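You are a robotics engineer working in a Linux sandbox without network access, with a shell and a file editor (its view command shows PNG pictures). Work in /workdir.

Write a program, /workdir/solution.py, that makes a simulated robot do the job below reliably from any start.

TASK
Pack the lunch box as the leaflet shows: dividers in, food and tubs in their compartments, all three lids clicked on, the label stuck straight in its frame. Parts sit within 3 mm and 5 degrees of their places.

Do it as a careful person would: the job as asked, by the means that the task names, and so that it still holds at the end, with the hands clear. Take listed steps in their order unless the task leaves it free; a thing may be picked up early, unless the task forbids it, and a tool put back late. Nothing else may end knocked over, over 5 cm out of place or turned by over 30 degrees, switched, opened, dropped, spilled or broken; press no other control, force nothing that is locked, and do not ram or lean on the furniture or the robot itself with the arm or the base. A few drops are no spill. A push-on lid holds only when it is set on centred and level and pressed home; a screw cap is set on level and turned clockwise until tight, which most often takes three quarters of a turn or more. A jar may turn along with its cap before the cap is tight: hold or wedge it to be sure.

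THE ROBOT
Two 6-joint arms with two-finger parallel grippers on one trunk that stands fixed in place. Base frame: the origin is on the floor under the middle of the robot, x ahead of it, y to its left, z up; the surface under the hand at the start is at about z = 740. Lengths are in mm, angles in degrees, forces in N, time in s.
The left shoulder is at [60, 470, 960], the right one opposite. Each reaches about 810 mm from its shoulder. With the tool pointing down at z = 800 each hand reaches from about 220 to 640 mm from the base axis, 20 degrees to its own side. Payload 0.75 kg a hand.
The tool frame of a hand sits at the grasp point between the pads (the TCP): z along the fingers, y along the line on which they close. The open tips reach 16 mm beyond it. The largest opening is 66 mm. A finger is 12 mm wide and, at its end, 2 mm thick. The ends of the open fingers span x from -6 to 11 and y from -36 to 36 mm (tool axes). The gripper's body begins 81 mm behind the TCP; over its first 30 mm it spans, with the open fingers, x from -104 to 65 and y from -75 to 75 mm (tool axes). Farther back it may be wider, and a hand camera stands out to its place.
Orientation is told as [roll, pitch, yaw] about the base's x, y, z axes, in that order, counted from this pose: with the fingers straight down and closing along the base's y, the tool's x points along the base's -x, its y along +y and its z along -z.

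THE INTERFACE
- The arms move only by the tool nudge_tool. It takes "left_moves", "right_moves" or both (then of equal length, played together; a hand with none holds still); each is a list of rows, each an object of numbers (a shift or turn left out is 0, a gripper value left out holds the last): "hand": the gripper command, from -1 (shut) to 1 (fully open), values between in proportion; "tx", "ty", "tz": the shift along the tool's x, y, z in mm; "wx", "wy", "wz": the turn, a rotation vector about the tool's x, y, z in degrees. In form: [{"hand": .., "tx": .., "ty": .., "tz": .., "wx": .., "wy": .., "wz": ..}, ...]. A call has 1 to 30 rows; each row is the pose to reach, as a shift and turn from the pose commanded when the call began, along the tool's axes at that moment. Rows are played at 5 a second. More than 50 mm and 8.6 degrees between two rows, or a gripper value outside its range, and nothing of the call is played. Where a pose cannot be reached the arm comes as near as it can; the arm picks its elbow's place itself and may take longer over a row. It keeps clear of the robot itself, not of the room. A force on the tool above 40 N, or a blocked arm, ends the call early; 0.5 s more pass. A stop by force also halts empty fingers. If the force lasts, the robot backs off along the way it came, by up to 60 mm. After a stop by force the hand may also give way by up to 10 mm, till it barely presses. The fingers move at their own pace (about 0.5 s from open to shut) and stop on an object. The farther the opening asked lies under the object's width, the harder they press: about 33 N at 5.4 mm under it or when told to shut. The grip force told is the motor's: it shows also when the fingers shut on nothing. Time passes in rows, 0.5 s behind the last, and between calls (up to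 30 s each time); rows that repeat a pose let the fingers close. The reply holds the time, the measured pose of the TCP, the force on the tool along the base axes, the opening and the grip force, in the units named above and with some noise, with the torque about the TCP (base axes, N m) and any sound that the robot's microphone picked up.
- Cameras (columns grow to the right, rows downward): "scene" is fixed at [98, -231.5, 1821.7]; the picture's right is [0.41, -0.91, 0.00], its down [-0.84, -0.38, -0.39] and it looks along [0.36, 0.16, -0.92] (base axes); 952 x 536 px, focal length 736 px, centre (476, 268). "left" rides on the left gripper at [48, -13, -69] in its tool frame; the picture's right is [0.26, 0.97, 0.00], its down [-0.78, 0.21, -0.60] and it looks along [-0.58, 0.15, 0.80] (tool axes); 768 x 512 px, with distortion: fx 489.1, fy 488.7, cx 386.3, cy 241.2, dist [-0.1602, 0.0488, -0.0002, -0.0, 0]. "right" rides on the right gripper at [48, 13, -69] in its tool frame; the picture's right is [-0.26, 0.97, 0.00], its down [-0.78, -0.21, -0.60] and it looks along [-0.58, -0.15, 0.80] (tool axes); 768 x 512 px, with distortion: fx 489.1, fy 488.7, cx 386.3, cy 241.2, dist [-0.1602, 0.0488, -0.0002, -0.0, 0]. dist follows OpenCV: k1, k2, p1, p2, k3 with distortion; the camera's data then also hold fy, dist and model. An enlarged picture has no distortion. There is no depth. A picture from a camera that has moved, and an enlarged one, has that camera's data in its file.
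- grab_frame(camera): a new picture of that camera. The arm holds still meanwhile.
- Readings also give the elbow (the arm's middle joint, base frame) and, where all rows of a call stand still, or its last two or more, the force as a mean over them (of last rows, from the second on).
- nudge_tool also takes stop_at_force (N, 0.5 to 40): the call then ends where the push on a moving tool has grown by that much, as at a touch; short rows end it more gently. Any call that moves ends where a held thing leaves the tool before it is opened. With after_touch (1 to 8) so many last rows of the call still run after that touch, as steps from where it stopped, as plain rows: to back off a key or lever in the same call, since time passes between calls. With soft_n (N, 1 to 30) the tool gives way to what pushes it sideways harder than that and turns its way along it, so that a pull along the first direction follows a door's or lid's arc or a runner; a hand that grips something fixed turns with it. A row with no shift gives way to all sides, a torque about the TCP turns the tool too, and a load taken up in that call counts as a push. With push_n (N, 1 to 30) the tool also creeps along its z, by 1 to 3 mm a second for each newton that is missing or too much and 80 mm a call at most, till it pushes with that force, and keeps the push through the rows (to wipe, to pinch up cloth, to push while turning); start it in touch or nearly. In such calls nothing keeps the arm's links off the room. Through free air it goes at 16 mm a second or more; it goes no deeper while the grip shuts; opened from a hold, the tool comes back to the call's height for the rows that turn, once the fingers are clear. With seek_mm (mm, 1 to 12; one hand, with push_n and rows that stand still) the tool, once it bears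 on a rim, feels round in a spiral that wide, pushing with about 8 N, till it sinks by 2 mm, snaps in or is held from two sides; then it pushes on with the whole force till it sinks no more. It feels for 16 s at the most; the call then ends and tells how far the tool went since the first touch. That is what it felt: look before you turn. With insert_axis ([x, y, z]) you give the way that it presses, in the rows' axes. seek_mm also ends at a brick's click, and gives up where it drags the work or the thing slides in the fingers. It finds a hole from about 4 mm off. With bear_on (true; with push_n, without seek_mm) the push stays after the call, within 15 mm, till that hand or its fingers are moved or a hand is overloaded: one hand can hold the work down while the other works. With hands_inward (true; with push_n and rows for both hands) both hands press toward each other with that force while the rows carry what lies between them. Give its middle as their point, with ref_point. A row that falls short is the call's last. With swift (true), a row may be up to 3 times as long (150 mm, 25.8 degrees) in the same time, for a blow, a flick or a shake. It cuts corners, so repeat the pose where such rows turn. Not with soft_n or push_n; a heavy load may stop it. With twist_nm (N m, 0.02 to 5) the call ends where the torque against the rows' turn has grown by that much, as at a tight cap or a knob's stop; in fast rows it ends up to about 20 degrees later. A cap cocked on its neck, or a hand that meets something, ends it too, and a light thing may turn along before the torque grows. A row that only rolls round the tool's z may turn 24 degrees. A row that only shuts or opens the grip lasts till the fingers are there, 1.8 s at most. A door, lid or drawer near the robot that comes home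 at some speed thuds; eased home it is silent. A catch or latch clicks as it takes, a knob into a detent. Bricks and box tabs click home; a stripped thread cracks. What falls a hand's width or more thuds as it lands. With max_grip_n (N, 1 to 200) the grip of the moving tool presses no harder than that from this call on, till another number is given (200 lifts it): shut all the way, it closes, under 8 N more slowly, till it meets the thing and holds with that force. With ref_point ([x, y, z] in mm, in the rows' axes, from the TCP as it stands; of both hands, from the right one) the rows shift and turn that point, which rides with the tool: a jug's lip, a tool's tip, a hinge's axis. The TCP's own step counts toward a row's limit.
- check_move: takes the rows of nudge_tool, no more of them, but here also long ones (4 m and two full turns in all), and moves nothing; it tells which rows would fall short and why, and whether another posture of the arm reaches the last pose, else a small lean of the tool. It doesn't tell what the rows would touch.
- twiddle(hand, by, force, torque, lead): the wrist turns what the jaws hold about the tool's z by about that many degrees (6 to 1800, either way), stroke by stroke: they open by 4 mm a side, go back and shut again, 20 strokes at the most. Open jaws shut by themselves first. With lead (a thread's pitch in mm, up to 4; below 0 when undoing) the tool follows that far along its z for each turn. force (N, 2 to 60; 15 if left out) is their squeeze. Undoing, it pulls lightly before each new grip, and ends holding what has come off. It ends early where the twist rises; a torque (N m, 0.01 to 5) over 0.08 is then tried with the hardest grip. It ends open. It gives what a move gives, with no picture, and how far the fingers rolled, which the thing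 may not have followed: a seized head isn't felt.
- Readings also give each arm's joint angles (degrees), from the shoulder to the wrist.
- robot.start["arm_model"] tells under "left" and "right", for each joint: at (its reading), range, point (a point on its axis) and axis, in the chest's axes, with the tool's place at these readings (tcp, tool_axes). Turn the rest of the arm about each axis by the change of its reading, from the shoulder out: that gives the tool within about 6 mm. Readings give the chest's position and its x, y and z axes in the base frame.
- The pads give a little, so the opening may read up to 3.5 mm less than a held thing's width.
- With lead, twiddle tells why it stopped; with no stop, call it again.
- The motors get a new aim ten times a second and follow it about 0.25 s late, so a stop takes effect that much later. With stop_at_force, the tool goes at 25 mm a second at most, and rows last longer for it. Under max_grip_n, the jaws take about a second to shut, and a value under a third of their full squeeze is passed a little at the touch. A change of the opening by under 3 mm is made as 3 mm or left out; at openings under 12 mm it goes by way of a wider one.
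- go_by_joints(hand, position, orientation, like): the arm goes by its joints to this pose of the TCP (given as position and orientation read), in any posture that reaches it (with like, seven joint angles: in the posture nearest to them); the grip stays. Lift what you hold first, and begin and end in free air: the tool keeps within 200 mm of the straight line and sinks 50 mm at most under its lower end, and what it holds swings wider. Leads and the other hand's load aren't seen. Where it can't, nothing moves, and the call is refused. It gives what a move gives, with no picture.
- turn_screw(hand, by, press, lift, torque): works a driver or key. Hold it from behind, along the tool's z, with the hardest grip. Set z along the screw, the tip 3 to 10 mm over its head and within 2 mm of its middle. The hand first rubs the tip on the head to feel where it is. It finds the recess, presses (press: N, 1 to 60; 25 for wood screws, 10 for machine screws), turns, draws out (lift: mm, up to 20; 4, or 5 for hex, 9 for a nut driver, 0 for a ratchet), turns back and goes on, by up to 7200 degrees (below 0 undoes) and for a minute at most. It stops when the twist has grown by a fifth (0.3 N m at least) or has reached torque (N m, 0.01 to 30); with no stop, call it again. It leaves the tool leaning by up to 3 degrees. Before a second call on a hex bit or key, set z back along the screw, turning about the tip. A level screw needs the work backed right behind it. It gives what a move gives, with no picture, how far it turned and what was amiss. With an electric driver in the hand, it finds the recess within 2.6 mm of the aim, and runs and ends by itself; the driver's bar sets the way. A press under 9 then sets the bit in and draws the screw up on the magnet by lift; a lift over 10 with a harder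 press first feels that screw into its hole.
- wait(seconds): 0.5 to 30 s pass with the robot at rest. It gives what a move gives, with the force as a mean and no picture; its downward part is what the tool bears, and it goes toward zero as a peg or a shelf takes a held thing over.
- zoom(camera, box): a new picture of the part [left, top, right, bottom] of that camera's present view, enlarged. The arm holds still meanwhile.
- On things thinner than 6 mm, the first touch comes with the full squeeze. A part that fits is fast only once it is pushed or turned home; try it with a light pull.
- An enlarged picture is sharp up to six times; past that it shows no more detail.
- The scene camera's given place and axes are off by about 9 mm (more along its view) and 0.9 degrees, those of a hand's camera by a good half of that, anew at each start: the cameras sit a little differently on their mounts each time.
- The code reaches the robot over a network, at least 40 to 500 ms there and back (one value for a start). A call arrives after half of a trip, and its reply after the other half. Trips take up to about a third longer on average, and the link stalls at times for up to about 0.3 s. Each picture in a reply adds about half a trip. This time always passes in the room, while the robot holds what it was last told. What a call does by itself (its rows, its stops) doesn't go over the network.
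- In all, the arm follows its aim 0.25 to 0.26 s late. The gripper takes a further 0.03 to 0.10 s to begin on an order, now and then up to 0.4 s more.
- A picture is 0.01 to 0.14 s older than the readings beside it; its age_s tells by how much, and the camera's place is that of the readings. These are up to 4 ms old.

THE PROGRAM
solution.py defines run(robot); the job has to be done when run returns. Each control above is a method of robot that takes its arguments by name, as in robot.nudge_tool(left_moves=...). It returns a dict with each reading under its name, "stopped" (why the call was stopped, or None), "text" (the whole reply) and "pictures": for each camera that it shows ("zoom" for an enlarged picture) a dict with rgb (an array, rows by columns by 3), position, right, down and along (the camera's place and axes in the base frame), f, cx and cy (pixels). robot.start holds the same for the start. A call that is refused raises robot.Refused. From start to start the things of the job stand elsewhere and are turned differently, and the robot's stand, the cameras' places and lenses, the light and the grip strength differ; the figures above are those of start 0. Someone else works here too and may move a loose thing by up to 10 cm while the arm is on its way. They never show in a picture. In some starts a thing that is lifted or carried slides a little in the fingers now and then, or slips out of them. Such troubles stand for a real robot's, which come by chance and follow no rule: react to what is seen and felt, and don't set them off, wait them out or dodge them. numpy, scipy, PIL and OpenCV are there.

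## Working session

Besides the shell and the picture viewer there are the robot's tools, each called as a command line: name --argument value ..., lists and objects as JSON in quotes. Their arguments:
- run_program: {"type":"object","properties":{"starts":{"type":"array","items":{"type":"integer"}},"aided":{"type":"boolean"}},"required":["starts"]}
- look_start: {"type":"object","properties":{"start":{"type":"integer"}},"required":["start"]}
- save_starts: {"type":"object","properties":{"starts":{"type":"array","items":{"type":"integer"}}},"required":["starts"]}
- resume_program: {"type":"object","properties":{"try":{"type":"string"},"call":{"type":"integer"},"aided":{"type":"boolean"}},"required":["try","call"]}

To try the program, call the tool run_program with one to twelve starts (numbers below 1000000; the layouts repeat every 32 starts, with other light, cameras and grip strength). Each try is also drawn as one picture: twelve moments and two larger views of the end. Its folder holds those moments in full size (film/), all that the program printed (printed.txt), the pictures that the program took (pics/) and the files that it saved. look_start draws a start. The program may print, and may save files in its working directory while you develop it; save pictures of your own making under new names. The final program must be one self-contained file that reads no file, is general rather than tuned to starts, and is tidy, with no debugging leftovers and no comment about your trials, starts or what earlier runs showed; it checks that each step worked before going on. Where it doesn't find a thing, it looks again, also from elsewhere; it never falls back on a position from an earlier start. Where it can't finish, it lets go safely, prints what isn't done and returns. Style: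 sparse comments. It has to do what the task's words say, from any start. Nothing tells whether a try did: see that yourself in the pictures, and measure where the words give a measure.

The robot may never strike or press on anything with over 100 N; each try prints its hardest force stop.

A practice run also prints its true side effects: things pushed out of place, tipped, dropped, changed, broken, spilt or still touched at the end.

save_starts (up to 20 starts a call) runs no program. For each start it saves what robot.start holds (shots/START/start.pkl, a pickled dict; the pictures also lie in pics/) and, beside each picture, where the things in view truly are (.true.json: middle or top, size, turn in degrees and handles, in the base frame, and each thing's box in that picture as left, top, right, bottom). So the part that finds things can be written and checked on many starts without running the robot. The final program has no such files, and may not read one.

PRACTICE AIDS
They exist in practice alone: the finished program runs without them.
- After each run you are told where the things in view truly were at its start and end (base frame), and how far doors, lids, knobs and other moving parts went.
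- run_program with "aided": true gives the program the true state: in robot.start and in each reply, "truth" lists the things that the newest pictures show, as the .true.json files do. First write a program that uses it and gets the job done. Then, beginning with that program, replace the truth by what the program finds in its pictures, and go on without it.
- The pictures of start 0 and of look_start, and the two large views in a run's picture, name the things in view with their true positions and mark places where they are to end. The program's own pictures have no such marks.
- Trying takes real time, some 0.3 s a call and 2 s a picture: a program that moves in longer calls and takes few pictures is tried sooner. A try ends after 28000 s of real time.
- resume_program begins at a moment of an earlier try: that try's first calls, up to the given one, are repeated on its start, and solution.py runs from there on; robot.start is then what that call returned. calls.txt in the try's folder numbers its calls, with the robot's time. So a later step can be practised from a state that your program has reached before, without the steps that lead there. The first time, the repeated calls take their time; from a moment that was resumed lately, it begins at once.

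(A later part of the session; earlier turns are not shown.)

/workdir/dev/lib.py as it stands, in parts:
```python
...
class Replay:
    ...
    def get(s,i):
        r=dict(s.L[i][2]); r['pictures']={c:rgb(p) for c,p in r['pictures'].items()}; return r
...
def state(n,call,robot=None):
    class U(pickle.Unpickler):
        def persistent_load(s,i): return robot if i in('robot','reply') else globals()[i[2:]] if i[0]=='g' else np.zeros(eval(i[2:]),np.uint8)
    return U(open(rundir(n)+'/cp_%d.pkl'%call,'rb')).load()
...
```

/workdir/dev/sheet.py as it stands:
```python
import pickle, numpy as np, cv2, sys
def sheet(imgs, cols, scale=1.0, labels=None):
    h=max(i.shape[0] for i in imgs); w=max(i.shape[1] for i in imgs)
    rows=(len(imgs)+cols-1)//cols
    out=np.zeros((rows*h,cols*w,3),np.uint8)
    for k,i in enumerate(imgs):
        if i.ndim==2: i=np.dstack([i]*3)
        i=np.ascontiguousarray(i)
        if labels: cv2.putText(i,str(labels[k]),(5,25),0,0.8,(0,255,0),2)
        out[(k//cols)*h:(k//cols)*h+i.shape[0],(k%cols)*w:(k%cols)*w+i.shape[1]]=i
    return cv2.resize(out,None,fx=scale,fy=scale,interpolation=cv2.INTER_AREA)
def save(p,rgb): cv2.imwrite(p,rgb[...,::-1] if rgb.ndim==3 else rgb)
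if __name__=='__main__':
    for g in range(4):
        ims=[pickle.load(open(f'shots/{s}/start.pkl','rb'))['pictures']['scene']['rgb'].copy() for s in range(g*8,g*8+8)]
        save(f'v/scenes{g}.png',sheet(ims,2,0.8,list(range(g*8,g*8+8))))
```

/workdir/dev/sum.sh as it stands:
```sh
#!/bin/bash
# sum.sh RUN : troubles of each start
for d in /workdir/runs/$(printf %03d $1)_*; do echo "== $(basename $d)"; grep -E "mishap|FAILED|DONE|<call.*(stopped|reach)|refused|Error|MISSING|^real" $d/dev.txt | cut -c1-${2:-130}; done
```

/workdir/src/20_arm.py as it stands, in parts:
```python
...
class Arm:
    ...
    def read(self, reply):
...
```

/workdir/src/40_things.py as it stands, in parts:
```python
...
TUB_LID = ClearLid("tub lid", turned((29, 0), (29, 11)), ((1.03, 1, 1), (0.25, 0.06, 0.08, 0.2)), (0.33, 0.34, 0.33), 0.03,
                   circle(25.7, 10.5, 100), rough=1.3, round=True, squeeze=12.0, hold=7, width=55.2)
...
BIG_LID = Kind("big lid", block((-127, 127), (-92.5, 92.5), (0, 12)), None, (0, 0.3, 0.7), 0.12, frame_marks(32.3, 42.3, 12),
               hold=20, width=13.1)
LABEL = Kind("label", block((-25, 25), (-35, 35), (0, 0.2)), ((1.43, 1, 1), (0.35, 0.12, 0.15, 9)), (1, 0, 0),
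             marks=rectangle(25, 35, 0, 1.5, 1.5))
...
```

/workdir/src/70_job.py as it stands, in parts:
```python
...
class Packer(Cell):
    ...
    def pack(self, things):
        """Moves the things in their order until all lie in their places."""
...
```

run_program --starts '[28,3,8,17,37,46,26,2,12,16,23,29]' --aided true

```text
start 28: the program ran to its end; ended at 1157 s after 563 calls; force stops 0; side effects: none; picture: runs/042_start28/film.png
truly, at the start (base frame, mm): cream lunch box middle [445.0, -180.0, 765.0], turned -94.0 degrees; long divider middle [658.0, -179.0, 766.0], turned -79.0 degrees; short divider middle [589.0, -192.0, 766.0], turned -79.0 degrees; short divider middle [624.0, -185.0, 766.0], turned -79.0 degrees; small croquette middle [420.0, 229.0, 759.0], turned -88.0 degrees; glazed rib middle [423.0, 129.0, 758.0], turned -88.0 degrees; rice roll slice middle [425.0, 34.0, 755.0], turned -88.0 degrees; rice roll slice middle [349.0, 32.0, 755.0], turned -88.0 degrees; chicken bite middle [342.0, 231.0, 758.0], turned -88.0 degrees; chicken bite middle [344.0, 164.0, 758.0], turned -88.0 degrees; chicken bite middle [346.0, 97.0, 758.0], turned -88.0 degrees; radish tub middle [533.0, 138.0, 755.0], turned 92.0 degrees; sauce tub middle [540.0, 289.0, 755.0], turned -85.0 degrees; lunch box label middle [592.0, -438.0, 815.0], turned -124.0 degrees; round tub lid middle [665.0, 98.0, 745.0], turned 118.0 degrees; round tub lid middle [606.0, 199.0, 745.0], turned 85.0 degrees
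truly, at the end (base frame, mm): cream lunch box middle [439.0, -184.0, 765.0], turned -94.0 degrees; long divider middle [439.0, -184.0, 764.0], turned -94.0 degrees; short divider middle [437.0, -224.0, 764.0], turned -4.0 degrees; short divider middle [443.0, -144.0, 764.0], turned -4.0 degrees; small croquette middle [488.0, -108.0, 759.0], turned -94.0 degrees; glazed rib middle [482.0, -186.0, 758.0], turned -93.0 degrees; rice roll slice middle [423.0, -102.0, 755.0], turned -137.0 degrees; rice roll slice middle [381.0, -99.0, 755.0], turned -92.0 degrees; chicken bite middle [496.0, -250.0, 758.0], turned -167.0 degrees; chicken bite middle [458.0, -267.0, 758.0], turned -138.0 degrees; chicken bite middle [492.0, -287.0, 758.0], turned -130.0 degrees; radish tub middle [397.0, -181.0, 759.0], turned 43.0 degrees; sauce tub middle [389.0, -261.0, 759.0], turned -149.0 degrees; lunch box label middle [592.0, -438.0, 815.0], turned -124.0 degrees; round tub lid middle [665.0, 98.0, 745.0], turned 118.0 degrees; round tub lid middle [606.0, 199.0, 745.0], turned 85.0 degrees

start 3: the program ran to its end; ended at 1350 s after 669 calls; force stops 0; side effects: none; picture: runs/042_start3/film.png
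truly, at the start (base frame, mm): cream lunch box middle [380.0, -140.0, 765.0], turned -99.0 degrees; long divider middle [607.0, -226.0, 766.0], turned -88.0 degrees; short divider middle [537.0, -228.0, 766.0], turned -88.0 degrees; short divider middle [572.0, -227.0, 766.0], turned -88.0 degrees; small croquette middle [359.0, 273.0, 759.0], turned -92.0 degrees; glazed rib middle [357.0, 174.0, 758.0], turned -92.0 degrees; rice roll slice middle [353.0, 78.0, 755.0], turned -92.0 degrees; rice roll slice middle [277.0, 81.0, 755.0], turned -92.0 degrees; chicken bite middle [282.0, 280.0, 758.0], turned -92.0 degrees; chicken bite middle [280.0, 213.0, 758.0], turned -92.0 degrees; chicken bite middle [278.0, 146.0, 758.0], turned -92.0 degrees; radish tub middle [505.0, 194.0, 755.0], turned -68.0 degrees; sauce tub middle [561.0, 46.0, 755.0], turned 173.0 degrees; lunch box label middle [540.0, -425.0, 815.0], turned -112.0 degrees; round tub lid middle [528.0, 312.0, 745.0], turned -113.0 degrees; round tub lid middle [672.0, 137.0, 745.0], turned -16.0 degrees
truly, at the end (base frame, mm): cream lunch box middle [375.0, -135.0, 765.0], turned -99.0 degrees; long divider middle [374.0, -135.0, 764.0], turned -99.0 degrees; short divider middle [368.0, -175.0, 764.0], turned -9.0 degrees; short divider middle [381.0, -95.0, 764.0], turned -9.0 degrees; small croquette middle [430.0, -63.0, 759.0], turned -99.0 degrees; glazed rib middle [417.0, -144.0, 758.0], turned -100.0 degrees; rice roll slice middle [364.0, -53.0, 755.0], turned -90.0 degrees; rice roll slice middle [325.0, -47.0, 755.0], turned -89.0 degrees; chicken bite middle [426.0, -205.0, 758.0], turned -22.0 degrees; chicken bite middle [386.0, -219.0, 758.0], turned -132.0 degrees; chicken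 bite middle [420.0, -243.0, 758.0], turned -24.0 degrees; radish tub middle [332.0, -129.0, 759.0], turned -79.0 degrees; sauce tub middle [318.0, -208.0, 759.0], turned 118.0 degrees; lunch box label middle [375.0, -136.0, 793.0], turned -99.0 degrees; round tub lid middle [318.0, -208.0, 773.0], turned -122.0 degrees; round tub lid middle [332.0, -129.0, 773.0], turned -85.0 degrees

start 8: the program ran to its end; ended at 1336 s after 635 calls; force stops 0; side effects: none; picture: runs/042_start8/film.png
truly, at the start (base frame, mm): cream lunch box middle [366.0, -174.0, 765.0], turned -8.0 degrees; long divider middle [602.0, -125.0, 766.0], turned -90.0 degrees; short divider middle [532.0, -125.0, 766.0], turned -90.0 degrees; short divider middle [567.0, -125.0, 766.0], turned -90.0 degrees; small croquette middle [350.0, 251.0, 759.0], turned -89.0 degrees; glazed rib middle [351.0, 151.0, 758.0], turned -89.0 degrees; rice roll slice middle [352.0, 55.0, 755.0], turned -89.0 degrees; rice roll slice middle [276.0, 55.0, 755.0], turned -89.0 degrees; chicken bite middle [272.0, 254.0, 758.0], turned -89.0 degrees; chicken bite middle [272.0, 187.0, 758.0], turned -89.0 degrees; chicken bite middle [273.0, 120.0, 758.0], turned -89.0 degrees; radish tub middle [476.0, 39.0, 755.0], turned 63.0 degrees; sauce tub middle [579.0, 37.0, 755.0], turned 1.0 degrees; lunch box label middle [486.0, -459.0, 815.0], turned -79.0 degrees; round tub lid middle [733.0, 214.0, 745.0], turned -175.0 degrees; round tub lid middle [599.0, 274.0, 745.0], turned 104.0 degrees
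truly, at the end (base frame, mm): cream lunch box middle [367.0, -166.0, 765.0], turned -9.0 degrees; long divider middle [367.0, -166.0, 764.0], turned -9.0 degrees; short divider middle [407.0, -172.0, 764.0], turned -99.0 degrees; short divider middle [327.0, -159.0, 764.0], turned -99.0 degrees; small croquette middle [294.0, -112.0, 759.0], turned -9.0 degrees; glazed rib middle [374.0, -125.0, 758.0], turned -8.0 degrees; rice roll slice middle [285.0, -177.0, 755.0], turned -99.0 degrees; rice roll slice middle [279.0, -216.0, 755.0], turned -113.0 degrees; chicken bite middle [475.0, -121.0, 758.0], turned -43.0 degrees; chicken bite middle [449.0, -154.0, 758.0], turned -127.0 degrees; chicken bite middle [435.0, -114.0, 758.0], turned -97.0 degrees; radish tub middle [360.0, -209.0, 759.0], turned 24.0 degrees; sauce tub middle [439.0, -222.0, 759.0], turned -8.0 degrees; lunch box label middle [366.0, -166.0, 793.0], turned -9.0 degrees; round tub lid middle [360.0, -209.0, 773.0], turned 161.0 degrees; round tub lid middle [439.0, -222.0, 773.0], turned 66.0 degrees

start 17: the program ran to its end; ended at 522 s after 217 calls; force stops 0; side effects: none; picture: runs/042_start17/film.png
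truly, at the start (base frame, mm): cream lunch box middle [382.0, -129.0, 765.0], turned -91.0 degrees; long divider middle [598.0, -148.0, 766.0], turned -81.0 degrees; short divider middle [529.0, -158.0, 766.0], turned -81.0 degrees; short divider middle [563.0, -153.0, 766.0], turned -81.0 degrees; small croquette middle [340.0, 263.0, 759.0], turned -87.0 degrees; glazed rib middle [345.0, 164.0, 758.0], turned -87.0 degrees; rice roll slice middle [350.0, 69.0, 755.0], turned -87.0 degrees; rice roll slice middle [274.0, 65.0, 755.0], turned -87.0 degrees; chicken bite middle [262.0, 264.0, 758.0], turned -87.0 degrees; chicken bite middle [266.0, 197.0, 758.0], turned -87.0 degrees; chicken bite middle [269.0, 130.0, 758.0], turned -87.0 degrees; radish tub middle [529.0, 55.0, 755.0], turned -131.0 degrees; sauce tub middle [459.0, 216.0, 755.0], turned 56.0 degrees; lunch box label middle [506.0, -368.0, 815.0], turned -100.0 degrees; round tub lid middle [621.0, 29.0, 745.0], turned -6.0 degrees; round tub lid middle [694.0, 167.0, 745.0], turned 11.0 degrees
truly, at the end (base frame, mm): cream lunch box middle [345.0, -108.0, 765.0], turned -79.0 degrees; long divider middle [345.0, -107.0, 764.0], turned -79.0 degrees; short divider middle [535.0, -157.0, 766.0], turned -82.0 degrees; short divider middle [336.0, -62.0, 784.0], turned 7.0 degrees; small croquette middle [340.0, 266.0, 759.0], turned -87.0 degrees; glazed rib middle [346.0, 166.0, 758.0], turned -87.0 degrees; rice roll slice middle [351.0, 71.0, 755.0], turned -87.0 degrees; rice roll slice middle [275.0, 66.0, 755.0], turned -87.0 degrees; chicken bite middle [262.0, 266.0, 758.0], turned -87.0 degrees; chicken bite middle [265.0, 199.0, 758.0], turned -87.0 degrees; chicken bite middle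 [269.0, 132.0, 758.0], turned -87.0 degrees; radish tub middle [529.0, 55.0, 755.0], turned -131.0 degrees; sauce tub middle [459.0, 216.0, 755.0], turned 56.0 degrees; lunch box label middle [506.0, -368.0, 815.0], turned -100.0 degrees; round tub lid middle [621.0, 29.0, 745.0], turned -6.0 degrees; round tub lid middle [694.0, 167.0, 745.0], turned 11.0 degrees

start 37: the program ran to its end; ended at 721 s after 291 calls; force stops 0; side effects: none; picture: runs/042_start37/film.png
truly, at the start (base frame, mm): cream lunch box middle [299.0, -238.0, 765.0], turned -85.0 degrees; long divider middle [514.0, -206.0, 766.0], turned -102.0 degrees; short divider middle [446.0, -192.0, 766.0], turned -102.0 degrees; short divider middle [480.0, -199.0, 766.0], turned -102.0 degrees; small croquette middle [339.0, 209.0, 759.0], turned -84.0 degrees; glazed rib middle [349.0, 109.0, 758.0], turned -84.0 degrees; rice roll slice middle [358.0, 14.0, 755.0], turned -84.0 degrees; rice roll slice middle [282.0, 7.0, 755.0], turned -84.0 degrees; chicken bite middle [261.0, 205.0, 758.0], turned -84.0 degrees; chicken bite middle [267.0, 139.0, 758.0], turned -84.0 degrees; chicken bite middle [274.0, 72.0, 758.0], turned -84.0 degrees; radish tub middle [622.0, 123.0, 755.0], turned 12.0 degrees; sauce tub middle [474.0, 216.0, 755.0], turned -62.0 degrees; lunch box label middle [508.0, -510.0, 815.0], turned -89.0 degrees; round tub lid middle [488.0, 2.0, 745.0], turned -18.0 degrees; round tub lid middle [518.0, 116.0, 745.0], turned -173.0 degrees
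truly, at the end (base frame, mm): cream lunch box middle [293.0, -243.0, 765.0], turned -83.0 degrees; long divider middle [293.0, -243.0, 764.0], turned -83.0 degrees; short divider middle [298.0, -283.0, 764.0], turned -173.0 degrees; short divider middle [289.0, -203.0, 764.0], turned -173.0 degrees; small croquette middle [327.0, -159.0, 759.0], turned -82.0 degrees; glazed rib middle [336.0, -236.0, 758.0], turned -83.0 degrees; rice roll slice middle [357.0, 15.0, 755.0], turned -84.0 degrees; rice roll slice middle [281.0, 7.0, 755.0], turned -84.0 degrees; chicken bite middle [322.0, -343.0, 759.0], turned 175.0 degrees; chicken bite middle [266.0, 139.0, 758.0], turned -84.0 degrees; chicken bite middle [273.0, 72.0, 758.0], turned -84.0 degrees; radish tub middle [622.0, 123.0, 755.0], turned 12.0 degrees; sauce tub middle [474.0, 216.0, 755.0], turned -62.0 degrees; lunch box label middle [508.0, -510.0, 815.0], turned -89.0 degrees; round tub lid middle [488.0, 2.0, 745.0], turned -18.0 degrees; round tub lid middle [518.0, 116.0, 745.0], turned -173.0 degrees

start 46: the program ran to its end; ended at 1526 s after 704 calls; force stops 0; side effects: none; picture: runs/042_start46/film.png
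truly, at the start (base frame, mm): cream lunch box middle [418.0, -158.0, 765.0], turned -4.0 degrees; long divider middle [667.0, -200.0, 766.0], turned -89.0 degrees; short divider middle [597.0, -201.0, 766.0], turned -89.0 degrees; short divider middle [632.0, -200.0, 766.0], turned -89.0 degrees; small croquette middle [400.0, 307.0, 759.0], turned -90.0 degrees; glazed rib middle [400.0, 208.0, 758.0], turned -90.0 degrees; rice roll slice middle [399.0, 112.0, 755.0], turned -90.0 degrees; rice roll slice middle [323.0, 113.0, 755.0], turned -90.0 degrees; chicken bite middle [322.0, 312.0, 758.0], turned -90.0 degrees; chicken bite middle [322.0, 245.0, 758.0], turned -90.0 degrees; chicken bite middle [322.0, 178.0, 758.0], turned -90.0 degrees; radish tub middle [530.0, 116.0, 755.0], turned -122.0 degrees; sauce tub middle [526.0, 212.0, 755.0], turned -103.0 degrees; lunch box label middle [606.0, -472.0, 815.0], turned -56.0 degrees; round tub lid middle [477.0, -8.0, 745.0], turned 10.0 degrees; round tub lid middle [696.0, 220.0, 745.0], turned 168.0 degrees
truly, at the end (base frame, mm): cream lunch box middle [417.0, -158.0, 765.0], turned -5.0 degrees; long divider middle [417.0, -157.0, 764.0], turned -5.0 degrees; short divider middle [457.0, -161.0, 764.0], turned -95.0 degrees; short divider middle [377.0, -154.0, 764.0], turned -95.0 degrees; small croquette middle [342.0, -108.0, 759.0], turned -5.0 degrees; glazed rib middle [422.0, -114.0, 758.0], turned -6.0 degrees; rice roll slice middle [334.0, -174.0, 755.0], turned -123.0 degrees; rice roll slice middle [332.0, -214.0, 755.0], turned -121.0 degrees; chicken bite middle [483.0, -102.0, 758.0], turned -140.0 degrees; chicken bite middle [499.0, -139.0, 758.0], turned -129.0 degrees;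 chicken bite middle [520.0, -103.0, 758.0], turned -112.0 degrees; radish tub middle [413.0, -199.0, 759.0], turned -158.0 degrees; sauce tub middle [492.0, -207.0, 759.0], turned -153.0 degrees; lunch box label middle [416.0, -157.0, 794.0], turned -5.0 degrees; round tub lid middle [413.0, -199.0, 773.0], turned 4.0 degrees; round tub lid middle [492.0, -207.0, 773.0], turned 117.0 degrees

start 26: the program ran to its end; ended at 1427 s after 738 calls; force stops 0; side effects: none; picture: runs/042_start26/film.png
truly, at the start (base frame, mm): cream lunch box middle [409.0, -237.0, 765.0], turned -106.0 degrees; long divider middle [668.0, -211.0, 766.0], turned -92.0 degrees; short divider middle [598.0, -209.0, 766.0], turned -92.0 degrees; short divider middle [633.0, -210.0, 766.0], turned -92.0 degrees; small croquette middle [407.0, 163.0, 759.0], turned -93.0 degrees; glazed rib middle [402.0, 64.0, 758.0], turned -93.0 degrees; rice roll slice middle [397.0, -31.0, 755.0], turned -93.0 degrees; rice roll slice middle [321.0, -28.0, 755.0], turned -93.0 degrees; chicken bite middle [330.0, 172.0, 758.0], turned -93.0 degrees; chicken bite middle [326.0, 105.0, 758.0], turned -93.0 degrees; chicken bite middle [323.0, 38.0, 758.0], turned -93.0 degrees; radish tub middle [529.0, 96.0, 755.0], turned 155.0 degrees; sauce tub middle [554.0, -38.0, 755.0], turned 152.0 degrees; lunch box label middle [647.0, -523.0, 815.0], turned -106.0 degrees; round tub lid middle [638.0, 55.0, 745.0], turned -33.0 degrees; round tub lid middle [634.0, 159.0, 745.0], turned -80.0 degrees
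truly, at the end (base frame, mm): cream lunch box middle [399.0, -232.0, 765.0], turned -108.0 degrees; long divider middle [398.0, -232.0, 764.0], turned -108.0 degrees; short divider middle [411.0, -193.0, 764.0], turned -18.0 degrees; short divider middle [386.0, -270.0, 764.0], turned -18.0 degrees; small croquette middle [465.0, -168.0, 759.0], turned -108.0 degrees; glazed rib middle [441.0, -244.0, 758.0], turned -108.0 degrees; rice roll slice middle [401.0, -148.0, 755.0], turned -100.0 degrees; rice roll slice middle [364.0, -136.0, 755.0], turned -117.0 degrees; chicken bite middle [439.0, -309.0, 758.0], turned -148.0 degrees; chicken bite middle [426.0, -348.0, 758.0], turned -140.0 degrees; chicken bite middle [396.0, -315.0, 758.0], turned -126.0 degrees; radish tub middle [359.0, -219.0, 759.0], turned 121.0 degrees; sauce tub middle [333.0, -295.0, 759.0], turned 164.0 degrees; lunch box label middle [397.0, -232.0, 794.0], turned -108.0 degrees; round tub lid middle [359.0, -219.0, 773.0], turned -65.0 degrees; round tub lid middle [333.0, -295.0, 773.0], turned -39.0 degrees

start 2: the program ran to its end; ended at 1505 s after 624 calls; force stops 0; side effects: none; picture: runs/042_start2/film.png
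truly, at the start (base frame, mm): cream lunch box middle [348.0, -179.0, 765.0], turned -86.0 degrees; long divider middle [564.0, -134.0, 766.0], turned -89.0 degrees; short divider middle [494.0, -136.0, 766.0], turned -89.0 degrees; short divider middle [529.0, -135.0, 766.0], turned -89.0 degrees; small croquette middle [323.0, 278.0, 759.0], turned -85.0 degrees; glazed rib middle [332.0, 178.0, 758.0], turned -85.0 degrees; rice roll slice middle [340.0, 83.0, 755.0], turned -85.0 degrees; rice roll slice middle [264.0, 77.0, 755.0], turned -85.0 degrees; chicken bite middle [245.0, 276.0, 758.0], turned -85.0 degrees; chicken bite middle [251.0, 209.0, 758.0], turned -85.0 degrees; chicken bite middle [256.0, 142.0, 758.0], turned -85.0 degrees; radish tub middle [486.0, 236.0, 755.0], turned 91.0 degrees; sauce tub middle [589.0, 236.0, 755.0], turned -17.0 degrees; lunch box label middle [482.0, -386.0, 815.0], turned -101.0 degrees; round tub lid middle [452.0, 28.0, 745.0], turned -165.0 degrees; round tub lid middle [547.0, 131.0, 745.0], turned 150.0 degrees
truly, at the end (base frame, mm): cream lunch box middle [349.0, -175.0, 765.0], turned -86.0 degrees; long divider middle [349.0, -176.0, 764.0], turned -86.0 degrees; short divider middle [352.0, -216.0, 764.0], turned -176.0 degrees; short divider middle [346.0, -135.0, 764.0], turned -176.0 degrees; small croquette middle [387.0, -93.0, 759.0], turned -86.0 degrees; glazed rib middle [393.0, -174.0, 758.0], turned -86.0 degrees; rice roll slice middle [320.0, -97.0, 755.0], turned -141.0 degrees; rice roll slice middle [280.0, -100.0, 755.0], turned -112.0 degrees; chicken bite middle [415.0, -231.0, 758.0], turned -95.0 degrees; chicken bite middle [380.0, -254.0, 758.0], turned -126.0 degrees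; chicken bite middle [418.0, -270.0, 758.0], turned -99.0 degrees; radish tub middle [306.0, -179.0, 759.0], turned 53.0 degrees; sauce tub middle [311.0, -261.0, 759.0], turned -58.0 degrees; lunch box label middle [349.0, -176.0, 793.0], turned -86.0 degrees; round tub lid middle [311.0, -261.0, 773.0], turned -116.0 degrees; round tub lid middle [306.0, -179.0, 773.0], turned 109.0 degrees

start 12: the program ran to its end; ended at 1188 s after 568 calls; force stops 0; side effects: pz box was pushed out of place; lb lid is still touched; picture: runs/042_start12/film.png
truly, at the start (base frame, mm): cream lunch box middle [342.0, -215.0, 765.0], turned -88.0 degrees; long divider middle [560.0, -216.0, 766.0], turned -87.0 degrees; short divider middle [490.0, -220.0, 766.0], turned -87.0 degrees; short divider middle [525.0, -218.0, 766.0], turned -87.0 degrees; small croquette middle [323.0, 202.0, 759.0], turned -94.0 degrees; glazed rib middle [316.0, 102.0, 758.0], turned -94.0 degrees; rice roll slice middle [308.0, 7.0, 755.0], turned -94.0 degrees; rice roll slice middle [233.0, 13.0, 755.0], turned -94.0 degrees; chicken bite middle [246.0, 212.0, 758.0], turned -94.0 degrees; chicken bite middle [241.0, 145.0, 758.0], turned -94.0 degrees; chicken bite middle [236.0, 79.0, 758.0], turned -94.0 degrees; radish tub middle [448.0, -43.0, 755.0], turned -2.0 degrees; sauce tub middle [530.0, -7.0, 755.0], turned 124.0 degrees; lunch box label middle [450.0, -484.0, 815.0], turned -121.0 degrees; round tub lid middle [551.0, 159.0, 745.0], turned -109.0 degrees; round tub lid middle [455.0, 97.0, 745.0], turned 156.0 degrees
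truly, at the end (base frame, mm): cream lunch box middle [354.0, 30.0, 765.0], turned -92.0 degrees; long divider middle [354.0, 29.0, 764.0], turned -92.0 degrees; short divider middle [353.0, -11.0, 764.0], turned 178.0 degrees; short divider middle [355.0, 70.0, 764.0], turned 178.0 degrees; small croquette middle [400.0, 107.0, 759.0], turned -93.0 degrees; glazed rib middle [396.0, 28.0, 758.0], turned -90.0 degrees; rice roll slice middle [332.0, 112.0, 755.0], turned -112.0 degrees; rice roll slice middle [294.0, 110.0, 755.0], turned -98.0 degrees; chicken bite middle [413.0, -34.0, 758.0], turned -149.0 degrees; chicken bite middle [377.0, -51.0, 758.0], turned -110.0 degrees; chicken bite middle [413.0, -72.0, 758.0], turned 98.0 degrees; radish tub middle [308.0, 27.0, 759.0], turned 12.0 degrees; sauce tub middle [308.0, -51.0, 759.0], turned 91.0 degrees; lunch box label middle [450.0, -484.0, 815.0], turned -121.0 degrees; round tub lid middle [308.0, -51.0, 773.0], turned -140.0 degrees; round tub lid middle [308.0, 27.0, 773.0], turned 140.0 degrees

start 16: the program ran to its end; ended at 1272 s after 626 calls; force stops 0; side effects: none; picture: runs/042_start16/film.png
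truly, at the start (base frame, mm): cream lunch box middle [359.0, -168.0, 765.0], turned 175.0 degrees; long divider middle [632.0, -84.0, 766.0], turned -92.0 degrees; short divider middle [562.0, -81.0, 766.0], turned -92.0 degrees; short divider middle [597.0, -82.0, 766.0], turned -92.0 degrees; small croquette middle [341.0, 278.0, 759.0], turned -87.0 degrees; glazed rib middle [347.0, 178.0, 758.0], turned -87.0 degrees; rice roll slice middle [352.0, 83.0, 755.0], turned -87.0 degrees; rice roll slice middle [277.0, 78.0, 755.0], turned -87.0 degrees; chicken bite middle [263.0, 277.0, 758.0], turned -87.0 degrees; chicken bite middle [267.0, 210.0, 758.0], turned -87.0 degrees; chicken bite middle [271.0, 143.0, 758.0], turned -87.0 degrees; radish tub middle [356.0, -21.0, 755.0], turned -17.0 degrees; sauce tub middle [460.0, 300.0, 755.0], turned 90.0 degrees; lunch box label middle [498.0, -438.0, 815.0], turned -95.0 degrees; round tub lid middle [553.0, 88.0, 745.0], turned -64.0 degrees; round tub lid middle [541.0, 199.0, 745.0], turned -107.0 degrees
truly, at the end (base frame, mm): cream lunch box middle [353.0, -159.0, 765.0], turned 176.0 degrees; long divider middle [353.0, -159.0, 764.0], turned -4.0 degrees; short divider middle [393.0, -161.0, 764.0], turned -94.0 degrees; short divider middle [313.0, -155.0, 764.0], turned -94.0 degrees; small croquette middle [276.0, -111.0, 759.0], turned -4.0 degrees; glazed rib middle [354.0, -116.0, 758.0], turned -4.0 degrees; rice roll slice middle [270.0, -177.0, 755.0], turned -61.0 degrees; rice roll slice middle [268.0, -216.0, 755.0], turned -105.0 degrees; chicken bite middle [418.0, -103.0, 758.0], turned 165.0 degrees; chicken bite middle [434.0, -138.0, 758.0], turned -119.0 degrees; chicken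 bite middle [457.0, -104.0, 758.0], turned -105.0 degrees; radish tub middle [350.0, -201.0, 759.0], turned -37.0 degrees; sauce tub middle [430.0, -206.0, 759.0], turned 27.0 degrees; lunch box label middle [352.0, -159.0, 793.0], turned -4.0 degrees; round tub lid middle [350.0, -201.0, 773.0], turned -95.0 degrees; round tub lid middle [430.0, -206.0, 773.0], turned -155.0 degrees

start 23: the program did not end by itself; ended at 198 s after 77 calls; force stops 0; side effects: lb long is still touched; picture: runs/042_start23/film.png
truly, at the start (base frame, mm): cream lunch box middle [323.0, -86.0, 765.0], turned -79.0 degrees; long divider middle [556.0, -166.0, 766.0], turned -87.0 degrees; short divider middle [486.0, -170.0, 766.0], turned -87.0 degrees; short divider middle [521.0, -168.0, 766.0], turned -87.0 degrees; small croquette middle [291.0, 359.0, 759.0], turned -86.0 degrees; glazed rib middle [299.0, 259.0, 758.0], turned -86.0 degrees; rice roll slice middle [306.0, 164.0, 755.0], turned -86.0 degrees; rice roll slice middle [230.0, 159.0, 755.0], turned -86.0 degrees; chicken bite middle [213.0, 357.0, 758.0], turned -86.0 degrees; chicken bite middle [218.0, 291.0, 758.0], turned -86.0 degrees; chicken bite middle [223.0, 224.0, 758.0], turned -86.0 degrees; radish tub middle [412.0, 329.0, 755.0], turned 105.0 degrees; sauce tub middle [569.0, -2.0, 755.0], turned 174.0 degrees; lunch box label middle [475.0, -410.0, 815.0], turned -94.0 degrees; round tub lid middle [623.0, 235.0, 745.0], turned -161.0 degrees; round tub lid middle [434.0, 185.0, 745.0], turned -85.0 degrees
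truly, at the end (base frame, mm): cream lunch box middle [323.0, -86.0, 765.0], turned -79.0 degrees; long divider middle [321.0, -84.0, 822.0], turned -79.0 degrees; short divider middle [488.0, -169.0, 766.0], turned -87.0 degrees; short divider middle [523.0, -168.0, 766.0], turned -87.0 degrees; small croquette middle [291.0, 359.0, 759.0], turned -86.0 degrees; glazed rib middle [299.0, 259.0, 758.0], turned -86.0 degrees; rice roll slice middle [306.0, 164.0, 755.0], turned -86.0 degrees; rice roll slice middle [230.0, 159.0, 755.0], turned -86.0 degrees; chicken bite middle [213.0, 357.0, 758.0], turned -86.0 degrees; chicken bite middle [218.0, 291.0, 758.0], turned -86.0 degrees; chicken bite middle [223.0, 224.0, 758.0], turned -86.0 degrees; radish tub middle [412.0, 329.0, 755.0], turned 105.0 degrees; sauce tub middle [569.0, -2.0, 755.0], turned 174.0 degrees; lunch box label middle [475.0, -410.0, 815.0], turned -94.0 degrees; round tub lid middle [623.0, 235.0, 745.0], turned -161.0 degrees; round tub lid middle [434.0, 185.0, 745.0], turned -85.0 degrees

start 29: the program ran to its end; ended at 413 s after 189 calls; force stops 0; side effects: none; picture: runs/042_start29/film.png
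truly, at the start (base frame, mm): cream lunch box middle [358.0, -126.0, 765.0], turned -90.0 degrees; long divider middle [599.0, -224.0, 766.0], turned -85.0 degrees; short divider middle [529.0, -230.0, 766.0], turned -85.0 degrees; short divider middle [564.0, -227.0, 766.0], turned -85.0 degrees; small croquette middle [353.0, 287.0, 759.0], turned -88.0 degrees; glazed rib middle [356.0, 187.0, 758.0], turned -88.0 degrees; rice roll slice middle [359.0, 92.0, 755.0], turned -88.0 degrees; rice roll slice middle [283.0, 89.0, 755.0], turned -88.0 degrees; chicken bite middle [275.0, 289.0, 758.0], turned -88.0 degrees; chicken bite middle [277.0, 222.0, 758.0], turned -88.0 degrees; chicken bite middle [279.0, 155.0, 758.0], turned -88.0 degrees; radish tub middle [545.0, 1.0, 755.0], turned 113.0 degrees; sauce tub middle [708.0, 229.0, 755.0], turned 126.0 degrees; lunch box label middle [561.0, -462.0, 815.0], turned -66.0 degrees; round tub lid middle [616.0, 262.0, 745.0], turned 107.0 degrees; round tub lid middle [483.0, 132.0, 745.0], turned 56.0 degrees
truly, at the end (base frame, mm): cream lunch box middle [346.0, -124.0, 765.0], turned -90.0 degrees; long divider middle [347.0, -124.0, 764.0], turned -90.0 degrees; short divider middle [347.0, -164.0, 764.0], turned 0.0 degrees; short divider middle [346.0, -83.0, 764.0], turned 0.0 degrees; small croquette middle [388.0, -44.0, 759.0], turned -91.0 degrees; glazed rib middle [388.0, -141.0, 776.0], turned -93.0 degrees; rice roll slice middle [359.0, 92.0, 755.0], turned -88.0 degrees; rice roll slice middle [283.0, 89.0, 755.0], turned -88.0 degrees; chicken bite middle [275.0, 289.0, 758.0], turned -88.0 degrees; chicken bite middle [277.0, 222.0, 758.0], turned -88.0 degrees; chicken bite middle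 [279.0, 155.0, 758.0], turned -88.0 degrees; radish tub middle [545.0, 1.0, 755.0], turned 113.0 degrees; sauce tub middle [708.0, 229.0, 755.0], turned 126.0 degrees; lunch box label middle [561.0, -462.0, 815.0], turned -66.0 degrees; round tub lid middle [616.0, 262.0, 745.0], turned 107.0 degrees; round tub lid middle [483.0, 132.0, 745.0], turned 56.0 degrees
```

```bash
cd /workdir && dev/sum.sh 42 160; tail -20 runs/042_start23/dev.txt | cut -c1-200; cat runs/042_start23/printed.txt | tail; ls runs/042_start23
```

```text
== 042_start12
   <call 235 t=497.6> stopped in row 4 (right hand): the held thing left the tool; the commanded pose is now the measured one []
[235]    mishap the right hand was stopped on its way
[235]    mishap the right hand was stopped on its way
FAILED the box isn't to be found
   <call 565 t=1180.9> stopped in row 19 (right hand): the force on the tool changed by as much as was asked; the commanded pose now lies on the row's line, as 
real 1828 s, cpu 156 s, sim 1188.1
== 042_start16
[114]    mishap the right hand met something on its way down
DONE
real 1987 s, cpu 106 s, sim 1271.0
== 042_start17
[170]    mishap the right hand met something on its way down
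[180]    mishap the right hand met something on its way down
[193]    mishap the right hand met something on its way down
[202]    mishap the right hand met something on its way down
[214]    mishap the right hand met something on its way down
FAILED the short divider doesn't go into its place
   <call 215 t=513.3> stopped in row 4 (right hand): the force on the tool changed by as much as was asked; the commanded pose now lies on the row's line, as fa
real 865 s, cpu 68 s, sim 521.3
== 042_start2
DONE
real 2199 s, cpu 103 s, sim 1503.8
== 042_start23
== 042_start26
[181]    mishap the rib isn't where it was
   <call 255 t=562.6> stopped in row 4 (right hand): the held thing left the tool; the commanded pose is now the measured one []
[255]    mishap the right hand was stopped on its way
[255]    mishap the right hand was stopped on its way
   <call 653 t=1262.4> stopped in row 5 (right hand): the held thing left the tool; the commanded pose is now the measured one []
[653]    mishap the right hand was stopped on its way
[653]    mishap the right hand was stopped on its way
DONE
real 2104 s, cpu 156 s, sim 1426.9
== 042_start28
[85]    mishap the right hand met something on its way down
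[217]    mishap the rib isn't where it was
[328]    mishap the fingers missed the chicken bite
[451]    mishap the right hand met something on its way down
FAILED the left hand can't reach along a straight line
real 1713 s, cpu 102 s, sim 1157.1
== 042_start29
FAILED the rib can't be brought to its place
real 802 s, cpu 76 s, sim 409.6
== 042_start3
DONE
real 2127 s, cpu 126 s, sim 1349.5
== 042_start37
   <call 143 t=353.4> stopped in row 15 (left hand): the held thing left the tool; the commanded pose is now the measured one []
[143]    mishap the left hand was stopped on its way
[143]    mishap the left hand was stopped on its way
   <call 274 t=684.4> stopped in row 8 (right hand): the held thing left the tool; the commanded pose is now the measured one []
[274]    mishap the right hand was stopped on its way
[274]    mishap the right hand was stopped on its way
   <call 287 t=711.8> stopped in row 4 (right hand): the held thing left the tool; the commanded pose is now the measured one []
[287]    mishap the right hand was stopped on its way
[287]    mishap the right hand was stopped on its way
FAILED the chicken bite can't be brought to its place
real 1184 s, cpu 127 s, sim 715.7
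== 042_start46
   <call 347 t=773.0> stopped in row 1 (right hand): the held thing left the tool; the commanded pose is now the measured one []
   <call 348 t=774.3> stopped in row 1 (right hand): the held thing left the tool; the commanded pose is now the measured one []
[353]    mishap the right hand met something on its way down
[353]    mishap the right hand met something on its way down
DONE
real 2202 s, cpu 99 s, sim 1525.1
== 042_start8
DONE
real 2013 s, cpu 109 s, sim 1335.6
[61]       traced rice roll [306.34 163.8  744.  ] -0.0 fit 1.00 vis 1.00 like 0.33 [([306.0, 164.0, 755.0], -86.0, 0)]
[62]       traced sauce tub [569.05  -4.42 740.  ] -0.0 fit 0.98 vis 1.00 like 0.90 [([569.0, -2.0, 755.0], 174.0, 0)]
[62]       traced [-1.5 -1.5  3. ] 0.69 of 1.00
[62]       traced [-0.75  0.    3.  ] 0.69 of 1.00
[63]       traced radish tub [413.5  327.42 740.  ] -0.0 fit 1.00 vis 1.00 like 0.85 [([412.0, 329.0, 755.0], 105.0, 0)]
[64]       traced label [ 473.22 -412.73  815.5 ] -93.9 fit 1.00 vis 1.00 like 0.67 [([475.0, -410.0, 815.0], -94.0, 0)]
[64]       traced big lid [ 302.03 -384.13  740.  ] -82.1 fit 1.00 vis 1.00 like 1.00 [([475.0, -410.0, 815.0], -94.0, 0)]
== checkpoint 66 t 179.9
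[67]       traced long divider [ 555.24 -168.51  746.  ] -87.3 fit 0.99 vis 1.00 like 0.77 [([556.0, -166.0, 766.0], -87.0, 0)]
[67]       traced short divider [ 485.3  -171.82  746.  ] -87.4 fit 1.00 vis 1.00 like 0.58 [([486.0, -170.0, 766.0], -87.0, 0)]
[67]       traced short divider [ 520.28 -170.16  746.  ] -87.3 fit 1.00 vis 1.00 like 0.79 [([521.0, -168.0, 766.0], -87.0, 0)]
[67] long divider right boxed cost 2.8 lean 10 [322.33 -86.54 744.  ] [ 27.09  55.1   54.09  12.82  67.1  -68.41] [ 51.3   33.09  98.03  13.98  43.02 -56.14]
[68]       way [-0.37  0.2  -7.75 -0.41  0.94  0.11]
[69]       came [-2.87 -1.91 -8.87 -0.73  0.64  0.24]
[70]    spot [0.01 0.   0.04]
[73]       lower [ 1.97  0.2   0.43 -0.03 -0.19 -0.12] [-8.6 -6.   1.6]
[74]    grip [ 2.05  1.01  0.31  0.07 -0.19 -0.12] width 1.8 force 33.0
[75]       came [-1.02 -1.9  -0.26 -0.07 -0.45  0.01]
[76]       sight box [322.35 -86.59 740.  ] -79.5 score 1 fit 0.99 vis 0.68 [([323.0, -86.0, 765.0], -79.0, 0)]
[77]    trim [ 1.62 -1.01  0.43 -0.14 -0.2  -0.17] 45 45
calls.txt
cp_66.pkl
dev.txt
film
film.png
log.pkl
pics
printed.txt
solution.py
views.pkl
```

```bash
cd /workdir && cat dev/lib.py dev/calls.py dev/see.py; cat runs/042_start23/printed.txt; tail -3 runs/042_start23/calls.txt; ls runs/042_start23/pics | tail -5
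```

```text
import sys, glob, pickle, os, json
sys.path.insert(0,'/workdir/dev')
exec(''.join(open(f).read() for f in sorted(glob.glob('/workdir/src/*.py'))), globals())
from sheet import sheet, save
np.set_printoptions(precision=2, suppress=True, linewidth=200)
def start(s): return pickle.load(open(f'/workdir/shots/{s}/start.pkl','rb'))
def truth(s):
    seen={}
    for c in ('scene','left','right'):
        for t in json.load(open(f'/workdir/shots/{s}/pics/000_{c}.true.json'))['things']: seen[(t['name'],tuple(t['centre']))]=t
    return list(seen.values())
def rundir(n):
    return sorted(glob.glob(f'/workdir/runs/{int(n):03d}_*'))[0] if str(n).isdigit() else sorted(glob.glob(f'/workdir/runs/{n}*'))[0]
def load(n):
    d=rundir(n); f=open(d+'/log.pkl','rb'); L=[]
    while True:
        try: L.append(pickle.load(f))
        except EOFError: break
    files=sorted(glob.glob(d+'/pics/*.png'),key=lambda s:int(os.path.basename(s).split('_')[0])); by={}
    for x in files: by.setdefault(x.split('_')[-1][:-4],[]).append(x)
    for name,kw,r in L:
        for c,p in r['pictures'].items(): p['file']=by[c].pop(0)
    return L
def rgb(p):
    p=dict(p); p['rgb']=cv2.imread(p['file'])[...,::-1].copy(); return p
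class Done(BaseException): pass
class Replay:
    class Refused(Exception): pass
    def __init__(s,n):
        s.L=load(n); s.n=0; s.start=s.get(0)
    def get(s,i):
        r=dict(s.L[i][2]); r['pictures']={c:rgb(p) for c,p in r['pictures'].items()}; return r
    def __getattr__(s,name):
        def call(**kw):
            s.n+=1
            if s.n>=len(s.L) or s.L[s.n][0]!=name: raise Done(f'diverged at {s.n} {name}')
            return s.get(s.n)
        return call
class Still:
    def __init__(s,st): s.start=st
def draw(view,P,col=(0,255,0),im=None,r=1):
    im=np.clip(view.rgb,0,255).astype(np.uint8) if im is None else im
    for u in view.project(np.reshape(P,(-1,3))):
        if np.abs(u).max()<5000: cv2.circle(im,tuple(np.round(u*16).astype(int).tolist()),int(16*r),col,-1,cv2.LINE_AA,4)
    return im

def true_scene(s):
    st=start(s); p=st['pictures']['scene']; v=View(p,told_pose(p))
    ts=[t for t in json.load(open(f'/workdir/shots/{s}/pics/000_scene.true.json'))['things'] if 'box' in t and max(t['size'])<75]
    X=np.array([t['centre'] for t in ts]); uv=np.array([[(t['box'][0]+t['box'][2])/2,(t['box'][1]+t['box'][3])/2] for t in ts])
    x=solve(lambda y:(v.project(X,v.pose.nudged(y))-uv).ravel()/0.6,np.zeros(6),[9,9,12,1,1,1],scale=2.0,rounds=8)[0]
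    return v.pose.nudged(x)

def dbg(*a): print(*a)
def checkpoint(s): pass
def truth_of(*a): return ''
def pic(n,call):
    f=glob.glob(rundir(n)+'/pics/%03d_*.png'%call)[0]; p=json.load(open(f[:-3]+'json')) if os.path.exists(f[:-3]+'json') else {}
    return f
def views(n):
    L=load(n); f=open(rundir(n)+'/views.pkl','rb'); out={}; src=open(rundir(n)+'/solution.py').read()
    first=int(src.split('\n_CALL=')[1].split()[0]) if '\n_CALL=' in src else 0
    class Lazy(dict):
        def __getitem__(s,k):
            c,p,R,h,w=dict.__getitem__(s,k); r=L[c-first][2]; v=View(rgb(list(r['pictures'].values())[0]),Pose(p,R),w)
            v.hidden=np.unpackbits(h)[:v.hidden.size].reshape(v.hidden.shape).astype(bool); v.truth=r.get('truth'); v.name=list(r['pictures'])[0]+str(L[c-first][1].get('camera')); return v
    out=Lazy()
    while True:
        try: e=pickle.load(f); out[e[0]]=e
        except EOFError: return out
def state(n,call,robot=None):
    class U(pickle.Unpickler):
        def persistent_load(s,i): return robot if i in('robot','reply') else globals()[i[2:]] if i[0]=='g' else np.zeros(eval(i[2:]),np.uint8)
    return U(open(rundir(n)+'/cp_%d.pkl'%call,'rb')).load()
def overlay(v,items=(),dim=True):
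    im=np.clip(v.rgb,0,255).astype(np.uint8)
    if dim: im[cv2.morphologyEx(v.hidden.view(np.uint8),cv2.MORPH_GRADIENT,np.ones((2,2)))>0]=(0,120,255)
    for k,P in items: draw(v,P(k.outline(P,v.pose.p)[0]),im=im,r=0.8)
    return im
def edgeview(v,k,P,mm=3,crop=None,scale=1):
    """outline (green) and found edges (red)"""
    sc=v.pixels_per_mm(P.p); img=cv2.GaussianBlur(k.image(v.rgb,v.brightness),(0,0),max(0.5,0.2*k.rough*sc))
    o=placed(P,k.outline(P,v.pose.p)); ok,uv,nrm,vis=v.edges(img,o,max(2,round(mm*sc)),0.3/max(1,0.25*k.rough*sc))
    pu=v.project(o[0]); lo=np.maximum(pu.min(0)-20,0).astype(int); hi=np.minimum(pu.max(0)+20,v.size).astype(int)
    im=overlay(v)[lo[1]:hi[1],lo[0]:hi[0]]; scale=crop/max(im.shape[:2]) if crop else scale
    im=cv2.resize(im,None,fx=scale,fy=scale,interpolation=cv2.INTER_CUBIC)
    for pts,col in ((pu,(0,255,0)),(uv[ok],(0,0,255))):
        for u in pts: cv2.circle(im,tuple(np.round(((u-lo+0.5)*scale-0.5)*16).astype(int).tolist()),20,col,-1,cv2.LINE_AA,4)
    return im
exec(open('/workdir/dev/lib.py').read())
# calls.py run first last [word]
n=sys.argv[1]; L=load(n); src=open(rundir(n)+'/solution.py').read()
first=int(src.split('\n_CALL=')[1].split()[0]) if '\n_CALL=' in src else 0
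for i in range(int(sys.argv[2]),int(sys.argv[3])+1):
    name,kw,r=L[i-first]
    if name=='nudge_tool':
        s='left' if 'left_moves' in kw else 'right'; rows=kw[s+'_moves']; last=rows[-1]
        print(i,r['time_s'],s,len(rows),np.array([last.get(k,0) for k in('tx','ty','tz','wx','wy','wz')]),r[s+'_position'],r[s+'_orientation'],'F',r[s+'_ft_force'],'w',r[s+'_width'],r[s+'_finger_force'],r['stopped'] or '',[l for l in r['text'].split('\n') if 'heard' in l] or '')
    else: print(i,name,kw.get('camera'),[(t['name'][:12],t['centre'],t['yaw'],t['tilt']) for t in r.get('truth',[]) if len(sys.argv)>4 and any(w in t['name'] for w in sys.argv[4:])])
exec(open('/workdir/dev/lib.py').read())
# see.py run scale cols call...
V=views(sys.argv[1]); calls=[int(a) for a in sys.argv[4:]] or list(V)
print(list(V))
save('v/a.png',sheet([overlay(V[k]) for k in calls],int(sys.argv[3]),float(sys.argv[2]),calls))
75 196.6 s nudge_tool
76 196.8 s zoom
77 197.5 s grab_frame
091_right.png
097_zoom.json
097_zoom.png
099_right.json
099_right.png
```

```bash
cd /workdir && cat > dev/t_23.py <<'EOF'
exec(open('/workdir/dev/lib.py').read())
import faulthandler, time, resource; faulthandler.enable(); faulthandler.dump_traceback_later(400, exit=True)
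n='042_start23'
R=Replay(n); R.n=66; st=R.get(66)
c=state(n,66,R)
for a in c.arms: a.read(st)
t=time.time()
try:
    c.pack([t for t in c.things if t.kind not in (TUB_LID, BIG_LID, LABEL)])
except Done as e: print(e)
print(time.time()-t, resource.getrusage(resource.RUSAGE_SELF).ru_maxrss/1e3)
EOF
timeout 500 python3 dev/t_23.py 2>&1 | tail -30 | cut -c1-200
```

```text
(no output)
```

```bash
cd /workdir && timeout 500 python3 -u dev/t_23.py > /tmp/o.txt 2>&1; echo rc $?; tail -30 /tmp/o.txt | cut -c1-200; free -m
```

```text
rc 137
      traced long divider [ 555.24 -168.51  746.  ] -87.3 fit 0.99 vis 1.00 like 0.77 
      traced short divider [ 485.3  -171.82  746.  ] -87.4 fit 1.00 vis 1.00 like 0.58 
      traced short divider [ 520.28 -170.16  746.  ] -87.3 fit 1.00 vis 1.00 like 0.79 
long divider right boxed cost 2.8 lean 10 [322.33 -86.54 744.  ] [ 27.09  55.1   54.09  12.82  67.1  -68.41] [ 51.3   33.09  98.03  13.98  43.02 -56.14]
      way [-0.45  0.18 -7.86 -0.44  0.96  0.1 ]
      came [-2.87 -1.91 -8.87 -0.73  0.64  0.24]
   spot [0.01 0.   0.04]
      lower [ 1.97  0.2   0.43 -0.03 -0.19 -0.12] [-8.6 -6.   1.6]
   grip [ 2.05  1.01  0.31  0.07 -0.19 -0.12] width 1.8 force 33.0
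      came [-1.02 -1.9  -0.26 -0.07 -0.45  0.01]
      sight box [322.35 -86.59 740.  ] -79.5 score 1 fit 0.99 vis 0.68 
   trim [ 1.62 -1.01  0.43 -0.14 -0.2  -0.17] 45 45
               total        used        free      shared  buff/cache   available
Mem:            3984         238        3850          13          39        3746
Swap:              0           0           0bash: 17678 Killed                     timeout 500 python3 -u dev/t_23.py > /tmp/o.txt 2>&1
```

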